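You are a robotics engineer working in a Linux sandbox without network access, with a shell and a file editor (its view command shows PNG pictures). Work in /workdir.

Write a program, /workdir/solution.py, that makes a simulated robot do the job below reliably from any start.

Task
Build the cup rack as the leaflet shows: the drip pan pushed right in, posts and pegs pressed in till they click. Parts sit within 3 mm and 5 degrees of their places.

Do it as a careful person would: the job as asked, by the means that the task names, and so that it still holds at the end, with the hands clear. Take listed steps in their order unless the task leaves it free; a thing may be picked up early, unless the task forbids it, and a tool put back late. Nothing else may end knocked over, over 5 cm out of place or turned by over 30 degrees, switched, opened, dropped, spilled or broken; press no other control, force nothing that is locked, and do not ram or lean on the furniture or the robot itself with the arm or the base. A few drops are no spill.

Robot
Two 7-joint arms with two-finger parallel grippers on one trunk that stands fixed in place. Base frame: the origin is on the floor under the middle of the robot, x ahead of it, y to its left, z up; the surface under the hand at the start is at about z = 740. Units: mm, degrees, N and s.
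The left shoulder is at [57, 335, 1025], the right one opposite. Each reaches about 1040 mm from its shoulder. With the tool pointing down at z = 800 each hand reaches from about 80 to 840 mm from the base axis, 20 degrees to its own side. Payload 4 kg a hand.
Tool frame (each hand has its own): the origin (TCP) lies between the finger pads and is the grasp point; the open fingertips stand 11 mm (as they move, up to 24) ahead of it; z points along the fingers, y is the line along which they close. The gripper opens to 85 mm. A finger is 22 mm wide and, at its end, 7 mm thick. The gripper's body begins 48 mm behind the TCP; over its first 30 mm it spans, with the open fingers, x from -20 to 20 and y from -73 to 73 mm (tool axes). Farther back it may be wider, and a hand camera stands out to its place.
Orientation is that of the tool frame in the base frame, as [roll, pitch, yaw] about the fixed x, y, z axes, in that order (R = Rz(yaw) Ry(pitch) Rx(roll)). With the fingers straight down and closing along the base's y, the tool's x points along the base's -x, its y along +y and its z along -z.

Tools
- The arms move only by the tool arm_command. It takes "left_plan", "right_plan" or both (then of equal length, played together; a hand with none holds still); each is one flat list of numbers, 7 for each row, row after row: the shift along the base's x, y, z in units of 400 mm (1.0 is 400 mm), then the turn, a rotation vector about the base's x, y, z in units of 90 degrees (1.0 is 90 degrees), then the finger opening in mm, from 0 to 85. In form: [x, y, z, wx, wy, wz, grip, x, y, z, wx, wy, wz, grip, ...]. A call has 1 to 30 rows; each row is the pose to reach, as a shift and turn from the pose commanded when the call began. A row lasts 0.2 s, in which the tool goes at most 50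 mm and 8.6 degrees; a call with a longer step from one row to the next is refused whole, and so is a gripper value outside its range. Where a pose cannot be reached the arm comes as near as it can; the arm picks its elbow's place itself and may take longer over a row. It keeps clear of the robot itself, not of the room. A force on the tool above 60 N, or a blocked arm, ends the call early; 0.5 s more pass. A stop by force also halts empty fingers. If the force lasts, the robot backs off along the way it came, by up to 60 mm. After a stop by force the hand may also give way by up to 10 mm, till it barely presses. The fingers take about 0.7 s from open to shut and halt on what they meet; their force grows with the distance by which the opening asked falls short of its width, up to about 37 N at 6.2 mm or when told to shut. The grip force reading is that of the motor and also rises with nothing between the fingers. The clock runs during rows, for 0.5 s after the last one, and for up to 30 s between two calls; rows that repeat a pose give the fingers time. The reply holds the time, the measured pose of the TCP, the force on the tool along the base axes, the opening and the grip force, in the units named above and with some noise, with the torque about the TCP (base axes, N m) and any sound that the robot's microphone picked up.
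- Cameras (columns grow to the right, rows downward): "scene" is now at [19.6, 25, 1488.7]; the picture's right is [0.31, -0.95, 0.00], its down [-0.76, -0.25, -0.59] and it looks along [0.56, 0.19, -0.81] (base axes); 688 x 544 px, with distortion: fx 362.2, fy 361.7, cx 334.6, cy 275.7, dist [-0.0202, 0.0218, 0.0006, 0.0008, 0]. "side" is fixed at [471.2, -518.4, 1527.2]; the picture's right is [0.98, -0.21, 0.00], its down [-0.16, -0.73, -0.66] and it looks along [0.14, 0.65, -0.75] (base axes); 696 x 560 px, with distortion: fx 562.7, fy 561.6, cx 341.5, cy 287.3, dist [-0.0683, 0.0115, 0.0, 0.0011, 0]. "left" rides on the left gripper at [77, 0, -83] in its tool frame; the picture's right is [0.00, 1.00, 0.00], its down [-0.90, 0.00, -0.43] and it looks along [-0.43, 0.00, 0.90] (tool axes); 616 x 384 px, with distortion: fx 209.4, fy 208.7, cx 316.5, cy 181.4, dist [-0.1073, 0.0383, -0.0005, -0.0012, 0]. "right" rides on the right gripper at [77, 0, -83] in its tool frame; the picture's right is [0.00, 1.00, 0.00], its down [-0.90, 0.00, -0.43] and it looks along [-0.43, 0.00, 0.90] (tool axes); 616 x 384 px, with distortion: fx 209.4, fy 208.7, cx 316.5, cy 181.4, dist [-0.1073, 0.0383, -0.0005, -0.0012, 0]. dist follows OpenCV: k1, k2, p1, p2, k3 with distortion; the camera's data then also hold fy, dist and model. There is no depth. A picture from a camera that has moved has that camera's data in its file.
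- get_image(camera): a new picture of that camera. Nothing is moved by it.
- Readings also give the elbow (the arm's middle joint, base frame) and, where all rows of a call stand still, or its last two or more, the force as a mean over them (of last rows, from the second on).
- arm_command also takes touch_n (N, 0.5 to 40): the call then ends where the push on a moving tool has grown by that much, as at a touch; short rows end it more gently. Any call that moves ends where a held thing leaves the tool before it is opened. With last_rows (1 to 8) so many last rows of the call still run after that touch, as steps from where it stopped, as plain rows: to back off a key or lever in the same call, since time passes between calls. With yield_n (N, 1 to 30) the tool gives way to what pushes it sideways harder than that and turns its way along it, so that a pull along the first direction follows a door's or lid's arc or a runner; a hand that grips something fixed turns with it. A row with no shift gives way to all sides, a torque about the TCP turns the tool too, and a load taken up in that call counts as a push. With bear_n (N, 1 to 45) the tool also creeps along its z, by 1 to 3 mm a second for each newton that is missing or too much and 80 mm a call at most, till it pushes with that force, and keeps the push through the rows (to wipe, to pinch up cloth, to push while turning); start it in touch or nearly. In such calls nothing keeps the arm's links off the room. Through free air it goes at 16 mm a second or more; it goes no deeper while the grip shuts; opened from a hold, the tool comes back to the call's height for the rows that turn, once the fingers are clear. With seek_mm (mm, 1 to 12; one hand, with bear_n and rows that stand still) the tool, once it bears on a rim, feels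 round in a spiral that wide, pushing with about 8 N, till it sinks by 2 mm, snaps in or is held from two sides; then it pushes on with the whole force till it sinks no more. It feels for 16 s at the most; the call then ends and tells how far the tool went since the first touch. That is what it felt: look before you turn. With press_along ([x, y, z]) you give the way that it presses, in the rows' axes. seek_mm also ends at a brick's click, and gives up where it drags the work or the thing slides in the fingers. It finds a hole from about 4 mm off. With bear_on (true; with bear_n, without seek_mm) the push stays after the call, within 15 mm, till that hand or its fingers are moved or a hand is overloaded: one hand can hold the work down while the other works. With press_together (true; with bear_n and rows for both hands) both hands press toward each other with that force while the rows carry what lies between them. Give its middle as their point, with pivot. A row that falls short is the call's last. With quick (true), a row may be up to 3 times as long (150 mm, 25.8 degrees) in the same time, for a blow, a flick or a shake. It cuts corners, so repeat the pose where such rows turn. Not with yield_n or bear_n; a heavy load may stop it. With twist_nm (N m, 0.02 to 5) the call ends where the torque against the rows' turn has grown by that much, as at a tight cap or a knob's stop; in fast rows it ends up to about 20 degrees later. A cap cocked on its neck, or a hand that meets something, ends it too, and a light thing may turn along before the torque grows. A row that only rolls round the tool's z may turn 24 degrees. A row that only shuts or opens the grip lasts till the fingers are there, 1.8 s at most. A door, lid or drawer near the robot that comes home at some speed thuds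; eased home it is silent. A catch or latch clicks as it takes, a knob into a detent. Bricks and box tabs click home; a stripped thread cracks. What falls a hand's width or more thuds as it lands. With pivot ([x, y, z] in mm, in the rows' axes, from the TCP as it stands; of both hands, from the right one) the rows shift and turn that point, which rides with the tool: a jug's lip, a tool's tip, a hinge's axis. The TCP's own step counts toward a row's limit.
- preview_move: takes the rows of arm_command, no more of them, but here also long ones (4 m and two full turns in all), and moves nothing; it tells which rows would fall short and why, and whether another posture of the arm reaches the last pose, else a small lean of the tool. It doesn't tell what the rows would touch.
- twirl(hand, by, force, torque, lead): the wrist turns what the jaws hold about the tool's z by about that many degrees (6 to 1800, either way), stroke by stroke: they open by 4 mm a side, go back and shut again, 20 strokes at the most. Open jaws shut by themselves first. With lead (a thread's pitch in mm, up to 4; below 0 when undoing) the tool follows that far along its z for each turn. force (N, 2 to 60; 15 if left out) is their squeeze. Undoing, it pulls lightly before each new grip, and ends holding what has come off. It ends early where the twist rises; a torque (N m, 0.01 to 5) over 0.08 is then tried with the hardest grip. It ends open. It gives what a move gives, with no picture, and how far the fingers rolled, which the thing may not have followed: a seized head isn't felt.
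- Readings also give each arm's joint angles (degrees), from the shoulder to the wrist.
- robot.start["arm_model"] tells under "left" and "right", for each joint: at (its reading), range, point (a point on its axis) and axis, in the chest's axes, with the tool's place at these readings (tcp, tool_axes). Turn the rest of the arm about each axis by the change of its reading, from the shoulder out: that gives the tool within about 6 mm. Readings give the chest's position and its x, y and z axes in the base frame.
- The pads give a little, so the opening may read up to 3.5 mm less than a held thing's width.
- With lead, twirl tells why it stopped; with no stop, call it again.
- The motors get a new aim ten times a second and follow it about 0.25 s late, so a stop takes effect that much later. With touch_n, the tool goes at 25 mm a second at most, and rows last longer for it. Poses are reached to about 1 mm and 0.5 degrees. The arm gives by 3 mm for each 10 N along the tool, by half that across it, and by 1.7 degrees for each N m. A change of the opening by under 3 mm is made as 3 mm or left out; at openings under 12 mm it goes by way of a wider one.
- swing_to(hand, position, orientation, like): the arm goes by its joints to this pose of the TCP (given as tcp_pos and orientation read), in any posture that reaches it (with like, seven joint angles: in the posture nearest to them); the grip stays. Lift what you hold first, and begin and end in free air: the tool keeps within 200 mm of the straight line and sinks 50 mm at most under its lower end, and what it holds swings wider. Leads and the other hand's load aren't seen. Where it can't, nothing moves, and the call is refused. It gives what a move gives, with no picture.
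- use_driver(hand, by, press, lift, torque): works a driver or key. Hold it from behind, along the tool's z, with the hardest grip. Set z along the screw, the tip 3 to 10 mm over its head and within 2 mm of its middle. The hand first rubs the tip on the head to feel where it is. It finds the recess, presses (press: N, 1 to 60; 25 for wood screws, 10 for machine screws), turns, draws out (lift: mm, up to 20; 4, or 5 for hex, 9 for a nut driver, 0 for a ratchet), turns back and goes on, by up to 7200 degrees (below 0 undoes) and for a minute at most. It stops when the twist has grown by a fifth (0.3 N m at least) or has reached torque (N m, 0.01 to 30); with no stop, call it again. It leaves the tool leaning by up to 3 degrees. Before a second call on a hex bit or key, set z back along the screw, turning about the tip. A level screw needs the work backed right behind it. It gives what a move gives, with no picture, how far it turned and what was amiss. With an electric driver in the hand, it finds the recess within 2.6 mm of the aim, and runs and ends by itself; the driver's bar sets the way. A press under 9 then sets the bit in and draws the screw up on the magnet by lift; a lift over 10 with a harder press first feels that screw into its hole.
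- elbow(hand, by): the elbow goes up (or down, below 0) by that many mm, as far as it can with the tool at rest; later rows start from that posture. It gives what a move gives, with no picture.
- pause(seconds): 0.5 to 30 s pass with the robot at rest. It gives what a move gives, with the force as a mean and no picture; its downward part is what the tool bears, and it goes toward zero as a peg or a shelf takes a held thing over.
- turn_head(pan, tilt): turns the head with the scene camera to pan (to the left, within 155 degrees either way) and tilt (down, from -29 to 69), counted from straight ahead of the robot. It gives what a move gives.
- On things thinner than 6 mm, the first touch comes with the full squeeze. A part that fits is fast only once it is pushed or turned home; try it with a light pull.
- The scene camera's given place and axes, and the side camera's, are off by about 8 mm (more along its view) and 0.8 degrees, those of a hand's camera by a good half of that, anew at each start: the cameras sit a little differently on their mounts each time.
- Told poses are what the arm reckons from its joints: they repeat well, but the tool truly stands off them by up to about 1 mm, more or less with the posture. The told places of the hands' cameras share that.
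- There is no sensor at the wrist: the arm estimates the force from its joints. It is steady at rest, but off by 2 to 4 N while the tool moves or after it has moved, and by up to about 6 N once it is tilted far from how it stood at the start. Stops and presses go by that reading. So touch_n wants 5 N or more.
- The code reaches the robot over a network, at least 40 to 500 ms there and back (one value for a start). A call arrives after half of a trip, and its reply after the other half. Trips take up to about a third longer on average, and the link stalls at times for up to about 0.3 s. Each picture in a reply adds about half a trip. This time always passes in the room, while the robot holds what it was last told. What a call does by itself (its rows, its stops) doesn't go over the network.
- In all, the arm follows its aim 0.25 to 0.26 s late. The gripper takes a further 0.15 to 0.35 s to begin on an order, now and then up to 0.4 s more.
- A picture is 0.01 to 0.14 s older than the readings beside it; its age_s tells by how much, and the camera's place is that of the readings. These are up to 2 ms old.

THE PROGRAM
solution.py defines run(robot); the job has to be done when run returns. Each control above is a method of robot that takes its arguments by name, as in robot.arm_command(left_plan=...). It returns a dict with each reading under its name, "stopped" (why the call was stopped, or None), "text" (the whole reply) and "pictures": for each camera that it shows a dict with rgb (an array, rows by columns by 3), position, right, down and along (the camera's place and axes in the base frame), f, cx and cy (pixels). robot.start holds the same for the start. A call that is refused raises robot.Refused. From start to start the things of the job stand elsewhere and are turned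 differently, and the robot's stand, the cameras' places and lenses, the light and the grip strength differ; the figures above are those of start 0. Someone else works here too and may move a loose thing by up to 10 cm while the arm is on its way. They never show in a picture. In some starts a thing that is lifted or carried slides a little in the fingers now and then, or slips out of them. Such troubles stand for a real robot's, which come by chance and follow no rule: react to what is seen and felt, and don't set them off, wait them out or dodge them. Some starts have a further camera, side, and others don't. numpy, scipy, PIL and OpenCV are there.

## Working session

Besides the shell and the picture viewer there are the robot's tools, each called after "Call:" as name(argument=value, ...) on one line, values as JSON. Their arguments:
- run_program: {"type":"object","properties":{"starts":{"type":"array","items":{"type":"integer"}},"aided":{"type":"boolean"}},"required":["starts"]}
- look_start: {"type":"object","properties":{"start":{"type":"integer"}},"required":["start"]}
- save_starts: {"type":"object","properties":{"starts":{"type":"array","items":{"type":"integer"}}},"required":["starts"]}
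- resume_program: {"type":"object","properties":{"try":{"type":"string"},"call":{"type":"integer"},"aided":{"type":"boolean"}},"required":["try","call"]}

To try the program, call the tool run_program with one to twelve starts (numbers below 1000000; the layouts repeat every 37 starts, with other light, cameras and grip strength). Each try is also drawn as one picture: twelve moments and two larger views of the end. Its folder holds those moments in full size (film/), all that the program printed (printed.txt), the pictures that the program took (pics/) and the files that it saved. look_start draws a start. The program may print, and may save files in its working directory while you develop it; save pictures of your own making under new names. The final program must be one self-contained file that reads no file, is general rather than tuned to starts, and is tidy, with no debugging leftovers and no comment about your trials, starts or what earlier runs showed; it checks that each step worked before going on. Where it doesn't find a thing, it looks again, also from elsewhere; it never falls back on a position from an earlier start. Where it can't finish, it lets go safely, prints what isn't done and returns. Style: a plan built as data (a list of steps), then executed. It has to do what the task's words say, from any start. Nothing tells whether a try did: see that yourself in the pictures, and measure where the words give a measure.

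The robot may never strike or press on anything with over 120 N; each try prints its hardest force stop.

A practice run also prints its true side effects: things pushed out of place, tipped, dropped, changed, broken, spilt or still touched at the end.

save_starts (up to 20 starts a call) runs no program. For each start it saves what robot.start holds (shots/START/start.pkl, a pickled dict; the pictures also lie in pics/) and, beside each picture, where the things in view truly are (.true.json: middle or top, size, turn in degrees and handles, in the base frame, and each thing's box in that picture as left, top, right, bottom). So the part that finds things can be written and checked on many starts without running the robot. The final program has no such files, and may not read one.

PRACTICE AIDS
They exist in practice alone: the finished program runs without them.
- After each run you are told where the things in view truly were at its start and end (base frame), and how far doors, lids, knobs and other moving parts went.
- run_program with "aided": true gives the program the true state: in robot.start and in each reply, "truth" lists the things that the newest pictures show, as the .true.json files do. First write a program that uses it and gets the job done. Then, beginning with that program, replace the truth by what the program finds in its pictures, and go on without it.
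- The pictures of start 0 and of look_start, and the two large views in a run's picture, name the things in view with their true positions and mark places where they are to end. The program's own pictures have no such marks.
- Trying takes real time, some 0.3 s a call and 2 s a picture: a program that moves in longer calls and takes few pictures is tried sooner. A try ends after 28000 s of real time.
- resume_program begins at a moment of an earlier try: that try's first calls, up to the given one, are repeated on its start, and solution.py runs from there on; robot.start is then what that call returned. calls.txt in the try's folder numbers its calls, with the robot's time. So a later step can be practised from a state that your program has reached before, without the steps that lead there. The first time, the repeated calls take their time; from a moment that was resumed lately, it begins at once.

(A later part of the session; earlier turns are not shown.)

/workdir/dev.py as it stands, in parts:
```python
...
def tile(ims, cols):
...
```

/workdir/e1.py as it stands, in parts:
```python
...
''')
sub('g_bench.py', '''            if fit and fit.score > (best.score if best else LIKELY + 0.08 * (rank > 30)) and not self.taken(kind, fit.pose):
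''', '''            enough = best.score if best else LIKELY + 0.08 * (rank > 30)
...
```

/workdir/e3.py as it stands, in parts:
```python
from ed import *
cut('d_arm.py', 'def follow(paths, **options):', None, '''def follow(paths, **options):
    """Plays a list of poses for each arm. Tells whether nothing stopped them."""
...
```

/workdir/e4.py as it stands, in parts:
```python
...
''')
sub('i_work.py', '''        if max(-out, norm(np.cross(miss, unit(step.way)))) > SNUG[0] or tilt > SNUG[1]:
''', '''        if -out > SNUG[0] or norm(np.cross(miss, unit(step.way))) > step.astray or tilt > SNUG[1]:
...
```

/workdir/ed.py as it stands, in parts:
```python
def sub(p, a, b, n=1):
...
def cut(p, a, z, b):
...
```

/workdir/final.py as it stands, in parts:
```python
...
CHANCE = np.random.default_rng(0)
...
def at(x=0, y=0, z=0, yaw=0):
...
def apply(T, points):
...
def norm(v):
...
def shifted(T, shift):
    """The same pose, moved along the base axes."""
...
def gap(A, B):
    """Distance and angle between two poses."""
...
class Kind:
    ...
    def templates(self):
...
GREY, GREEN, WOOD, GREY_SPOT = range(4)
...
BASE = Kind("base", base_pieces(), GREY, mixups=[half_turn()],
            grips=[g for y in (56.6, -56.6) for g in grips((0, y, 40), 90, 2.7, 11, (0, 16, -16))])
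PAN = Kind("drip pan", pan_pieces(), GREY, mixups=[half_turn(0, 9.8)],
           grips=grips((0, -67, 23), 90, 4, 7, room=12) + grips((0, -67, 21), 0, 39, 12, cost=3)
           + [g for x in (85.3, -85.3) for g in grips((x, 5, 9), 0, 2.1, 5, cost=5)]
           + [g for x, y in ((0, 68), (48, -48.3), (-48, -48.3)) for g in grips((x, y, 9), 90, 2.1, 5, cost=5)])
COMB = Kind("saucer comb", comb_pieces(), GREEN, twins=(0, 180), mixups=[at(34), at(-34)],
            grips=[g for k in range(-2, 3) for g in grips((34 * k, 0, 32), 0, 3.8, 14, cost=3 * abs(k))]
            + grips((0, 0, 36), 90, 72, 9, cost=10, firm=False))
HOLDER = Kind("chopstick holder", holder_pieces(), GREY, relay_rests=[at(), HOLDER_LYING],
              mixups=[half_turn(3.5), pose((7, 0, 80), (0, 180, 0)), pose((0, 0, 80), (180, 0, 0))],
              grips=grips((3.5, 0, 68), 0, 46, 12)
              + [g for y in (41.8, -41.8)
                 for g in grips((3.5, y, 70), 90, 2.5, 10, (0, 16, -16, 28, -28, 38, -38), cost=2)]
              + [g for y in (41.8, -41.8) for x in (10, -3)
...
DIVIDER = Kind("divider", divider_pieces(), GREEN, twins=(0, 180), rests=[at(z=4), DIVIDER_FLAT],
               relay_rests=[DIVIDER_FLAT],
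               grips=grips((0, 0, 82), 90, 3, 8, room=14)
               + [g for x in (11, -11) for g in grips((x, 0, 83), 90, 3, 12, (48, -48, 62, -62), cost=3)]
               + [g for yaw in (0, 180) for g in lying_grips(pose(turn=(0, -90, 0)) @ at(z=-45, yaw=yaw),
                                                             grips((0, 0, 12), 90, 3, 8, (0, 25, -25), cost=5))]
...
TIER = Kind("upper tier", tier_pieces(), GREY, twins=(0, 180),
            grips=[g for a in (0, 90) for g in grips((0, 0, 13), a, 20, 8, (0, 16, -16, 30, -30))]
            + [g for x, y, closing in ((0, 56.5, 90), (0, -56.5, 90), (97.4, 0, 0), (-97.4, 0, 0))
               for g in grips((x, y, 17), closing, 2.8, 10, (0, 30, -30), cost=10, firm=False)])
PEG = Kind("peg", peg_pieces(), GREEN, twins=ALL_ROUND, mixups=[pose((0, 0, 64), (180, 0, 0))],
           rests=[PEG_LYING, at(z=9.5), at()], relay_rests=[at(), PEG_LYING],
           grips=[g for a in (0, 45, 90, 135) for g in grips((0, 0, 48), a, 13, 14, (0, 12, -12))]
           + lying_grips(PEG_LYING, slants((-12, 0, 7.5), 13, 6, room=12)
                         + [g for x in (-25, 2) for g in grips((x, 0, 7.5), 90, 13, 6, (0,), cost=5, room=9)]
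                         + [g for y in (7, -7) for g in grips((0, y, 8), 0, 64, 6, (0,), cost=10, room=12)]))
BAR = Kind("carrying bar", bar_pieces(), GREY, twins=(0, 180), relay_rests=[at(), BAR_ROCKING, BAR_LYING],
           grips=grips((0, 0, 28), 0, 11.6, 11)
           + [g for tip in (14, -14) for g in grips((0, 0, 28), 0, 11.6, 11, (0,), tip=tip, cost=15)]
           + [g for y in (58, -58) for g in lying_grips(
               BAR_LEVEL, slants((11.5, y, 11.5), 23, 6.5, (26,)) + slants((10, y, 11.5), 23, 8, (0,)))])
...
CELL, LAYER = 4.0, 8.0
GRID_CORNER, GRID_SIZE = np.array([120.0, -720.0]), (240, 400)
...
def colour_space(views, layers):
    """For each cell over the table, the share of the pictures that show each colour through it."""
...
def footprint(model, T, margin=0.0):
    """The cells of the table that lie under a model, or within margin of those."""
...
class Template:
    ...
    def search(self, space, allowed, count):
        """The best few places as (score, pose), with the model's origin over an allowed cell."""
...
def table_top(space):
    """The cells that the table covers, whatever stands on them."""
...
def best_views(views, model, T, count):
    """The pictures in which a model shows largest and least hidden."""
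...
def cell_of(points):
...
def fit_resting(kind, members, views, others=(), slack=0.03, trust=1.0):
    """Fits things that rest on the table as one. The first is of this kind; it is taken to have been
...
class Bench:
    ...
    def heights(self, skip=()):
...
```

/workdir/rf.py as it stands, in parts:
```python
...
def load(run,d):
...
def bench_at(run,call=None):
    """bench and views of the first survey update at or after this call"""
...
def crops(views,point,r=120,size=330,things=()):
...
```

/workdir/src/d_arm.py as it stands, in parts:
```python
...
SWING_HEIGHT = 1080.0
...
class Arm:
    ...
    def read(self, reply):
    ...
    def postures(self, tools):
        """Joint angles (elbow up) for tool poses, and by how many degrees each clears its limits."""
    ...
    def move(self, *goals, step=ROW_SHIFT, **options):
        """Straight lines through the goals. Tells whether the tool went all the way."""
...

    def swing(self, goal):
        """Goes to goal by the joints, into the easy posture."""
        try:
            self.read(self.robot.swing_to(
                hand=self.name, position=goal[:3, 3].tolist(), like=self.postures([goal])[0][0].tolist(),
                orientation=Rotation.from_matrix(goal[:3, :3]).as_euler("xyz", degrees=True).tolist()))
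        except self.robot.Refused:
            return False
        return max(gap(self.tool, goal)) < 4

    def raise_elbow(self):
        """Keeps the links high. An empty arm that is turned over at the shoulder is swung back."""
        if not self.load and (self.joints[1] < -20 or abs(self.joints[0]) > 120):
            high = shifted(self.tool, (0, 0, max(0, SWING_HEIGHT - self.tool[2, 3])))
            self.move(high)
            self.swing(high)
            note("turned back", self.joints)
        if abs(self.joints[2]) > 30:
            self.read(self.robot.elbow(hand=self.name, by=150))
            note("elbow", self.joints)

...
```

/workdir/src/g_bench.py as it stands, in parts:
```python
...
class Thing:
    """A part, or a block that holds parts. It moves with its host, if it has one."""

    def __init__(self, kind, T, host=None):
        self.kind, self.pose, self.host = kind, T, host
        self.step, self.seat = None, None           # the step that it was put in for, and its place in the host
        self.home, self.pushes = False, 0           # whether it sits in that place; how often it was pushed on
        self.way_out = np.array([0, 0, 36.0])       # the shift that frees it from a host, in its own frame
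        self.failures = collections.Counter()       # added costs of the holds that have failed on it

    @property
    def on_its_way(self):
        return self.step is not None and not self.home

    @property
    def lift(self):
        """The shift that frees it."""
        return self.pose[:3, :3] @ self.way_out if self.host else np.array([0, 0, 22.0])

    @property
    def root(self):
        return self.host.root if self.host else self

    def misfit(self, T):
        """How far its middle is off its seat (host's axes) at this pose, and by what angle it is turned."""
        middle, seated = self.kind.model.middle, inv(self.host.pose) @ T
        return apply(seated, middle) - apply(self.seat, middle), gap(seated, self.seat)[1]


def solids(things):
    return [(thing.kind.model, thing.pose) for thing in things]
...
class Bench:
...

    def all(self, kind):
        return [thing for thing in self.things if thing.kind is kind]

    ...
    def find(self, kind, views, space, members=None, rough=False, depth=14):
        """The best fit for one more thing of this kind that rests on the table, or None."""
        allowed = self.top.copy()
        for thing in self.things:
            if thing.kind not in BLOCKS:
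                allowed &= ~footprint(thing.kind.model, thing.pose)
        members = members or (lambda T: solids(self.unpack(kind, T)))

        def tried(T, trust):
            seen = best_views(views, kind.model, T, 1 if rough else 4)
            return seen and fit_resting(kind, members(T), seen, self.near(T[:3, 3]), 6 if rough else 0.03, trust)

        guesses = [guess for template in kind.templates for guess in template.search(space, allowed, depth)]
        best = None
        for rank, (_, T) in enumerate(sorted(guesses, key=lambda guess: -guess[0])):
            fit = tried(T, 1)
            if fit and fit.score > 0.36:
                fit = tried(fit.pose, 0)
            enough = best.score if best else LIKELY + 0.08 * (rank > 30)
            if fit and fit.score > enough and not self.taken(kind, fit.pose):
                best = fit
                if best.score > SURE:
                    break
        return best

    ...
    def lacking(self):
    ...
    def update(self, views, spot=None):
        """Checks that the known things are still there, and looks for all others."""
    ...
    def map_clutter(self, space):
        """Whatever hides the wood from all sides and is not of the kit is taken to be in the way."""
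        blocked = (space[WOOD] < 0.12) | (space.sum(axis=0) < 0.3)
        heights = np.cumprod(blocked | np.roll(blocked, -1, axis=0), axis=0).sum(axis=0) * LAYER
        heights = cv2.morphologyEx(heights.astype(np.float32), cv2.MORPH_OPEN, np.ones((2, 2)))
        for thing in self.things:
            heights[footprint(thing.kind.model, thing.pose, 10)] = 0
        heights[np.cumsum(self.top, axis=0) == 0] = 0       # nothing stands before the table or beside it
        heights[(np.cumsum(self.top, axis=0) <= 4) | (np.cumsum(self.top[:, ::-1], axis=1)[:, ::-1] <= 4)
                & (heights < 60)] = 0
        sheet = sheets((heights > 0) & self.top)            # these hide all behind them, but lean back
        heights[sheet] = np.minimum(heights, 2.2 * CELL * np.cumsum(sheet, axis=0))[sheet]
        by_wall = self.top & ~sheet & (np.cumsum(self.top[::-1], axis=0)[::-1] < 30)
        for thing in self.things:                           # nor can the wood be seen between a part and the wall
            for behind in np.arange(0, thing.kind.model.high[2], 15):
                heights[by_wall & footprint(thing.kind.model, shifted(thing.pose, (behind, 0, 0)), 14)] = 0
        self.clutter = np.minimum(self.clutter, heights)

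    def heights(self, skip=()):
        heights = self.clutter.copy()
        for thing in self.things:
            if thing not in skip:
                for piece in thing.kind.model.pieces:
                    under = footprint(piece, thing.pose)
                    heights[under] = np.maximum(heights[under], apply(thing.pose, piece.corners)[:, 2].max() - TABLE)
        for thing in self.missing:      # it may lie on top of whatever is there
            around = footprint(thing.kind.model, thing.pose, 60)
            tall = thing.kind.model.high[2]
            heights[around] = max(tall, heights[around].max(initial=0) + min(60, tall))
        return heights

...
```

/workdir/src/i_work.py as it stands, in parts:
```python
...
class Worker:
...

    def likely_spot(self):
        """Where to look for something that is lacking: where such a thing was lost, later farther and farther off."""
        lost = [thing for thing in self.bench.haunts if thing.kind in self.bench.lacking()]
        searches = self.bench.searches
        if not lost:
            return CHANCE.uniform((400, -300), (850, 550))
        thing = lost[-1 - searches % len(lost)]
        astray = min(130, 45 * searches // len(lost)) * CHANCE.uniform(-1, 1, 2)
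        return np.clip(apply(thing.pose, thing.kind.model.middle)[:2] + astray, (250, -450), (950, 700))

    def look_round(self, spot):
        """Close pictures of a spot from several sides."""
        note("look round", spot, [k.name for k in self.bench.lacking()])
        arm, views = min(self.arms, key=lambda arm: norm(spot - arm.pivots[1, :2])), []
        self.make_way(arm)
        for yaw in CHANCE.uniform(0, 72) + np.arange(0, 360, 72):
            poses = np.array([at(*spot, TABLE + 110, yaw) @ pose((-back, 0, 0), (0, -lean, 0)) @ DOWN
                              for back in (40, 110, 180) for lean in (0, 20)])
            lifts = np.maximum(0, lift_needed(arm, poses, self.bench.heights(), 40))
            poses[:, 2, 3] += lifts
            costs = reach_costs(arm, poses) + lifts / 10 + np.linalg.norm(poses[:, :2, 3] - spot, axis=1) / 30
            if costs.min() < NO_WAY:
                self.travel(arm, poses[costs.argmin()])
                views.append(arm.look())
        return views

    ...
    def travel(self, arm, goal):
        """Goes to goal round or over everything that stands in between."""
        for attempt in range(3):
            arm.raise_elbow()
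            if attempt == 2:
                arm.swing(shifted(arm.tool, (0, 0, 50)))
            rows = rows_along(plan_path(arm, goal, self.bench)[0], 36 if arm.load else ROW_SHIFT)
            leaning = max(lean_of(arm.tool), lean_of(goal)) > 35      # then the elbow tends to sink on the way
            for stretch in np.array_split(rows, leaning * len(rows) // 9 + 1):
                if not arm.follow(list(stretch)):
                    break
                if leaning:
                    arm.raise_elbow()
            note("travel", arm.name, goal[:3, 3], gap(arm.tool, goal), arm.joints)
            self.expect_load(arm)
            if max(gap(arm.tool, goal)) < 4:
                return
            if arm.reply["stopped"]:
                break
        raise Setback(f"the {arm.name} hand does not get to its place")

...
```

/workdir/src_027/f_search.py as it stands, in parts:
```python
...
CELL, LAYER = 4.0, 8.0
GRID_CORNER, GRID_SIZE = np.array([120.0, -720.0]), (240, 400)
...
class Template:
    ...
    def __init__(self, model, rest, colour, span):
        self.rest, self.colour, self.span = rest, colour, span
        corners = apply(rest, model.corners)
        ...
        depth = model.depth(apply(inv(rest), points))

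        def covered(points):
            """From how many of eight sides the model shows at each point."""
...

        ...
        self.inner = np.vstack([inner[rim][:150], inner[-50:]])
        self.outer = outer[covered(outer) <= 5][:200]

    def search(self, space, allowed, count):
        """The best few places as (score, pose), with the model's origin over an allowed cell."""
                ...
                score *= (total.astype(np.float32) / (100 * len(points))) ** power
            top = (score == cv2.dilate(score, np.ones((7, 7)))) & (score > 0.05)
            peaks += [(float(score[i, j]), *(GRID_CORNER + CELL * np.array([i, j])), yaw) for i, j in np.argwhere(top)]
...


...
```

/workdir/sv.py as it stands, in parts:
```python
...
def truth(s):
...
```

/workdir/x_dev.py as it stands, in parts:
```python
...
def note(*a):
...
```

```bash
cd /workdir && cat > t52.py <<'E'
from rf import *
b,views=bench_at('030_start92',23)
T=at(932.3,-208.8,740,27.26)
ims=crops(views,T[:3,3]+[0,0,40],110,300)
cv2.imwrite('v/a.png',tile(ims[:8],4))
space=colour_space(views,36); top=table_top(space)
print('top at holder',top[cell_of(T[:3,3])], 'back edge x',GRID_CORNER[0]+CELL*np.flatnonzero(top[:,cell_of(T[:3,3])[1]]).max())
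for al,name in((top,'top'),(np.ones_like(top),'all')):
    g=HOLDER.templates[0].search(space,al,250)
    print(name,len(g),[(i,round(s,2),np.round(gap(U,T),0).tolist()) for i,(s,U) in enumerate(g) if gap(U,T)[0]<30])
seen=best_views(views,HOLDER.model,T,4); print([v.number for v in seen], fit_resting(HOLDER,[(HOLDER.model,T)],seen).score)
print('clutter',b.clutter[footprint(HOLDER.model,T)].mean())
im=np.dstack([np.clip(b.clutter,0,255),top*80,np.clip(b.heights()-b.clutter,0,100)*2.5]).astype(np.uint8)[::-1,::-1]
cv2.imwrite('v/b.png',cv2.resize(im,None,fx=3,fy=3,interpolation=0))
E
python3 t52.py
```

```text
top at holder True back edge x 996.0
top 250 [(242, 0.24, [30.0, 80.0])]
all 250 [(247, 0.24, [30.0, 80.0])]
[5, 13, 3, 2] 0.6352491261708066
clutter 212.25688
```

View /workdir/v/a.png

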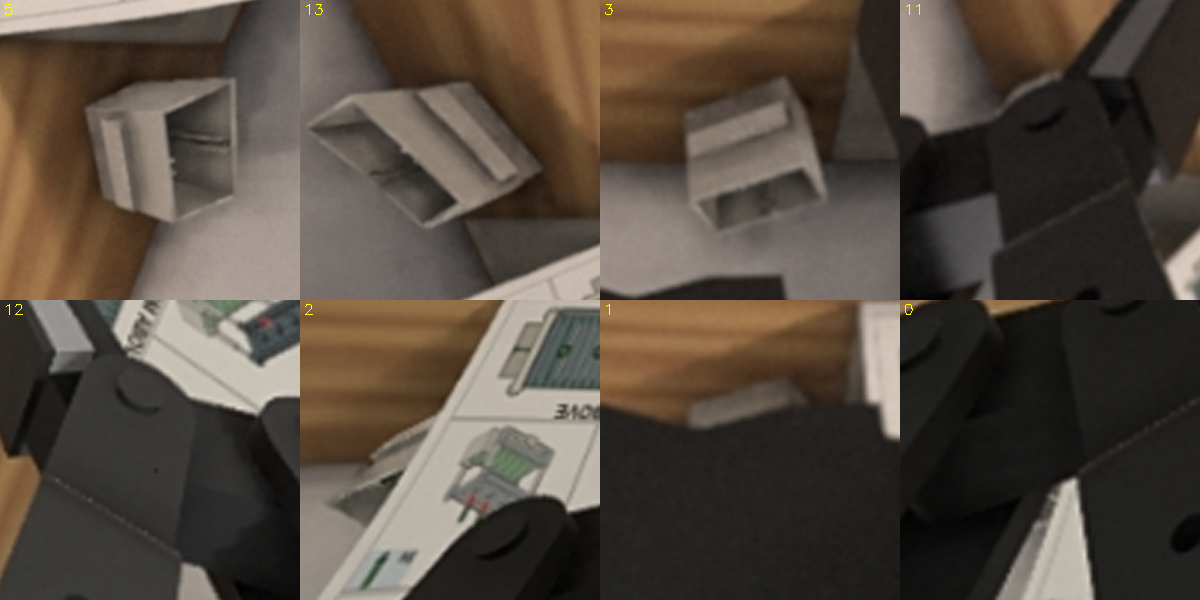

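View /workdir/v/b.png

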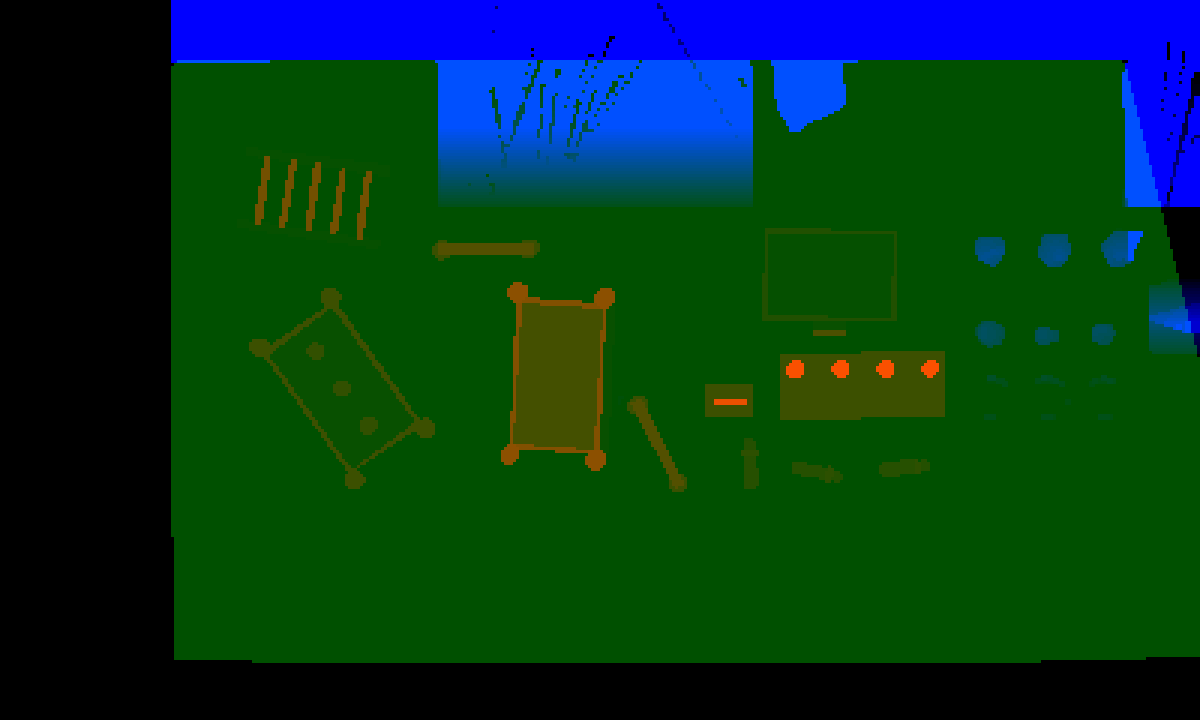

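```bash
cd /workdir && cat > e5.py <<'E'
from ed import *
cut('d_arm.py', '    def swing(self, goal):', '        if abs(self.joints[2]) > 30:', '''    @property
    def twisted(self):
        """Whether the arm is turned over at the shoulder or at the wrist."""
        return abs(self.joints[0]) > 120 or self.joints[1] < -20 or self.joints[5] < 0

    def swing(self):
        """Rises, and goes by the joints into the easy posture. A twisted arm needs more room for that."""
        goal = shifted(self.tool, (0, 0, max(50, self.twisted * (SWING_HEIGHT - self.tool[2, 3]))))
        self.move(goal)
        with contextlib.suppress(self.robot.Refused):
            self.read(self.robot.swing_to(
                hand=self.name, position=goal[:3, 3].tolist(), like=self.postures([goal])[0][0].tolist(),
                orientation=Rotation.from_matrix(goal[:3, :3]).as_euler("xyz", degrees=True).tolist()))
        note("swung", self.joints)

    def raise_elbow(self):
        """Keeps the links high. An empty arm that is twisted is swung back."""
        if self.twisted and not self.load:
            self.swing()
''')
sub('i_work.py', '''            if attempt == 2:
                arm.swing(shifted(arm.tool, (0, 0, 50)))
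''', '''            if attempt + arm.twisted > 1:
                arm.swing()
''')
sub('d_arm.py', '''        return abs(self.joints[0]) > 120 or self.joints[1] < -20 or self.joints[5] < 0
''', '''        return bool(abs(self.joints[0]) > 120 or self.joints[1] < -20 or self.joints[5] < 0)
''')
cut('f_search.py', '    def search(self, space, allowed, count):', '            top = (score ==', '''    def search(self, space, allowed, by_wall, count):
        """The best few places as (score, pose), with the model's origin over an allowed cell.

        By the wall, wood shows only round the model's foot.
        """
        pad = int(self.radius / CELL) + 6
        if self.colour == GREY_SPOT:
            own = np.array([cv2.morphologyEx(layer, cv2.MORPH_TOPHAT, np.ones((6, 6))) for layer in space[GREY]])
        else:
            own = space[self.colour] ** 3
        own, bare = (np.pad((100 * share).astype(np.int16), ((0, 0), (pad, pad), (pad, pad)))
                     for share in (own, 1 - (1 - space[WOOD]) ** 3))

        def share(points, shown, yaw):
            total = np.zeros(GRID_SIZE, np.int16)
            for i, j, k in (apply(at(yaw=yaw), points) / [CELL, CELL, LAYER] + [pad, pad, 0]).round().astype(int):
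                total += shown[k, i:i + GRID_SIZE[0], j:j + GRID_SIZE[1]]
            return total.astype(np.float32) / (100 * max(1, len(points)))

        peaks = []
        for yaw in np.linspace(0, self.span, int(np.ceil(self.span / np.clip(500 / self.radius, 4, 12))), False):
            around = np.maximum(share(self.outer, bare, yaw), by_wall * share(self.foot, bare, yaw))
            score = allowed * share(self.inner, own, yaw) * around ** 1.4
''')
sub('f_search.py', '''        self.outer = outer[covered(outer) <= 5][:200]
''', '''        outer = outer[covered(outer) <= 5]
        self.outer, self.foot = outer[:200], outer[outer[:, 2] <= 2 * LAYER][:80]
''')
sub('g_bench.py', 'template.search(space, allowed, depth)]', 'template.search(space, allowed, self.by_wall, depth)]')
sub('g_bench.py', '''    def all(self, kind):''', '''    @property
    def by_wall(self):
        """The cells at the back of the table."""
        return self.top & (np.cumsum(self.top[::-1], axis=0)[::-1] < 30)

    def all(self, kind):''')
sub('g_bench.py', '''        by_wall = self.top & ~sheet & (np.cumsum(self.top[::-1], axis=0)[::-1] < 30)
''', '''        by_wall = self.by_wall & ~sheet
''')
E
python3 e5.py && python3 fin.py && cat > t53.py <<'E'
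from rf import *
import sys,time
for d in sorted(sum([glob.glob(f'runs/{r}*') for r in sys.argv[1:]],[])):
    run=d[5:]; ns=sorted(int(f.split('bench')[-1][:-4]) for f in glob.glob(f'{d}/bench*.pkl'))
    b,views=bench_at(run,ns[0]); space=colour_space(views,36); b.top=table_top(space)
    tr=None
    with open(d+'/truth.pkl','rb') as f:
        tr={}
        for _ in range(14):
            t=pickle.load(f)[1]; t=t['things'] if isinstance(t,dict) else t
            tr.update({(x['name'],tuple(x['centre'])):x for x in t if 'centre' in x})
    out=[]; known=[]
    for kind,name in((TIER,'upper tier'),(BASE,'cup rack base'),(COMB,'saucer comb'),(PAN,'drip pan'),(HOLDER,'chopstick holder'),(BAR,'carrying bar'),(DIVIDER,'divider'),(PEG,'cup peg')):
        ts=[x for (n,c),x in tr.items() if n==name]; al=b.top.copy()
        for t in known: al&=~footprint(t.kind.model,t.pose)
        r=[]
        for bw in (b.by_wall&False,b.by_wall):
            g=sorted([x for tp in kind.templates for x in tp.search(space,al,bw,40)],key=lambda x:-x[0])
            r.append(max(next((i for i,(s,U) in enumerate(g) if norm(apply(U,kind.model.middle)[:2]-t['centre'][:2])<14),99) for t in ts))
        known+=b.all(kind)
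        if max(r)>len(ts)-1: out.append(f'{name[:4]} {r}')
    print(run,*out,flush=True)
E
time python3 t53.py 030
```

```text
long 1360 122
never read: []
2386 lines
030_start100 cup  [4, 4]
030_start84 sauc [2, 2] cup  [4, 4]
030_start85 cup  [3, 3]
030_start87 cup  [4, 4]
030_start89 cup  [4, 4]
030_start90 cup  [4, 4]
030_start91 cup  [6, 6]
030_start92 chop [99, 0] divi [26, 26]
030_start96 divi [21, 21] cup  [5, 5]
030_start97 cup  [99, 99]
real	0m59.285s
user	1m7.290s
sys	0m0.827s
```

```bash
cd /workdir && cat > e6.py <<'E'
from ed import *
sub('g_bench.py', '''        guesses = [guess for template in kind.templates for guess in template.search(space, allowed, self.by_wall, depth)]
''', '''        guesses = [guess for shape in kind.templates for guess in shape.search(space, allowed, self.by_wall, depth)]
''')
sub('g_bench.py', '''    def heights(self, skip=()):''', '''    def odd_spots(self, kind):
        """Where unknown things stand on the table; first those of about this kind's size."""
        _, _, stats, middles = cv2.connectedComponentsWithStats(((self.clutter > 0) & self.top).astype(np.uint8))
        unlike = np.abs(np.log(stats[1:, cv2.CC_STAT_AREA] / footprint(kind.model, at(500) @ kind.rests[0]).sum()))
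        return GRID_CORNER + CELL * middles[1:, ::-1][np.argsort(unlike)]

    def heights(self, skip=()):''')
cut('i_work.py', '    def likely_spot(self):', '    def look_round(self, spot):', '''    def likely_spot(self):
        """Where to look for something that is lacking.

        If it was lost, then there, and later farther and farther off. If it was never seen, then by turns
        at something unknown and anywhere.
        """
        lost = [thing for thing in self.bench.haunts if thing.kind in self.bench.lacking()]
        searches, unknown = self.bench.searches, self.bench.odd_spots(self.bench.lacking()[0])
        if lost:
            thing = lost[-1 - searches % len(lost)]
            astray = min(130, 45 * searches // len(lost)) * CHANCE.uniform(-1, 1, 2)
            spot = apply(thing.pose, thing.kind.model.middle)[:2] + astray
        elif searches % 2 == 0 and searches // 2 < len(unknown):
            spot = unknown[searches // 2]
        else:
            spot = CHANCE.uniform((400, -300), (850, 550))
        return np.clip(spot, (250, -450), (950, 700))

''')
E
python3 e6.py && python3 fin.py && ./mk.sh x_dev.py && python3 - <<'E'
from rf import *
b,views=bench_at('030_start92',23); print(b.odd_spots(HOLDER)[:4].round())
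E
time python3 t53.py 026 029 | grep -E "chop|base|drip|uppe|carr|sauc"
```

```text
never read: []
2400 lines
2521 solution.py
[[ 651. -681.]
 [ 868. -637.]
 [ 958. -200.]
 [ 748. -617.]]
026_start20 sauc [1, 1] cup  [4, 4]
026_start61 sauc [2, 8] divi [42, 41] cup  [4, 4]
026_start62 sauc [1, 1] divi [7, 8] cup  [4, 4]
026_start64 sauc [2, 2] cup  [4, 4]
029_start75 chop [1, 1] cup  [4, 4]
029_start79 sauc [1, 1] cup  [3, 3]
029_start80 sauc [1, 2] chop [1, 0] cup  [4, 4]
029_start82 sauc [2, 2] drip [1, 1] cup  [4, 4]
real	1m53.529s
user	2m7.913s
sys	0m1.244s
```

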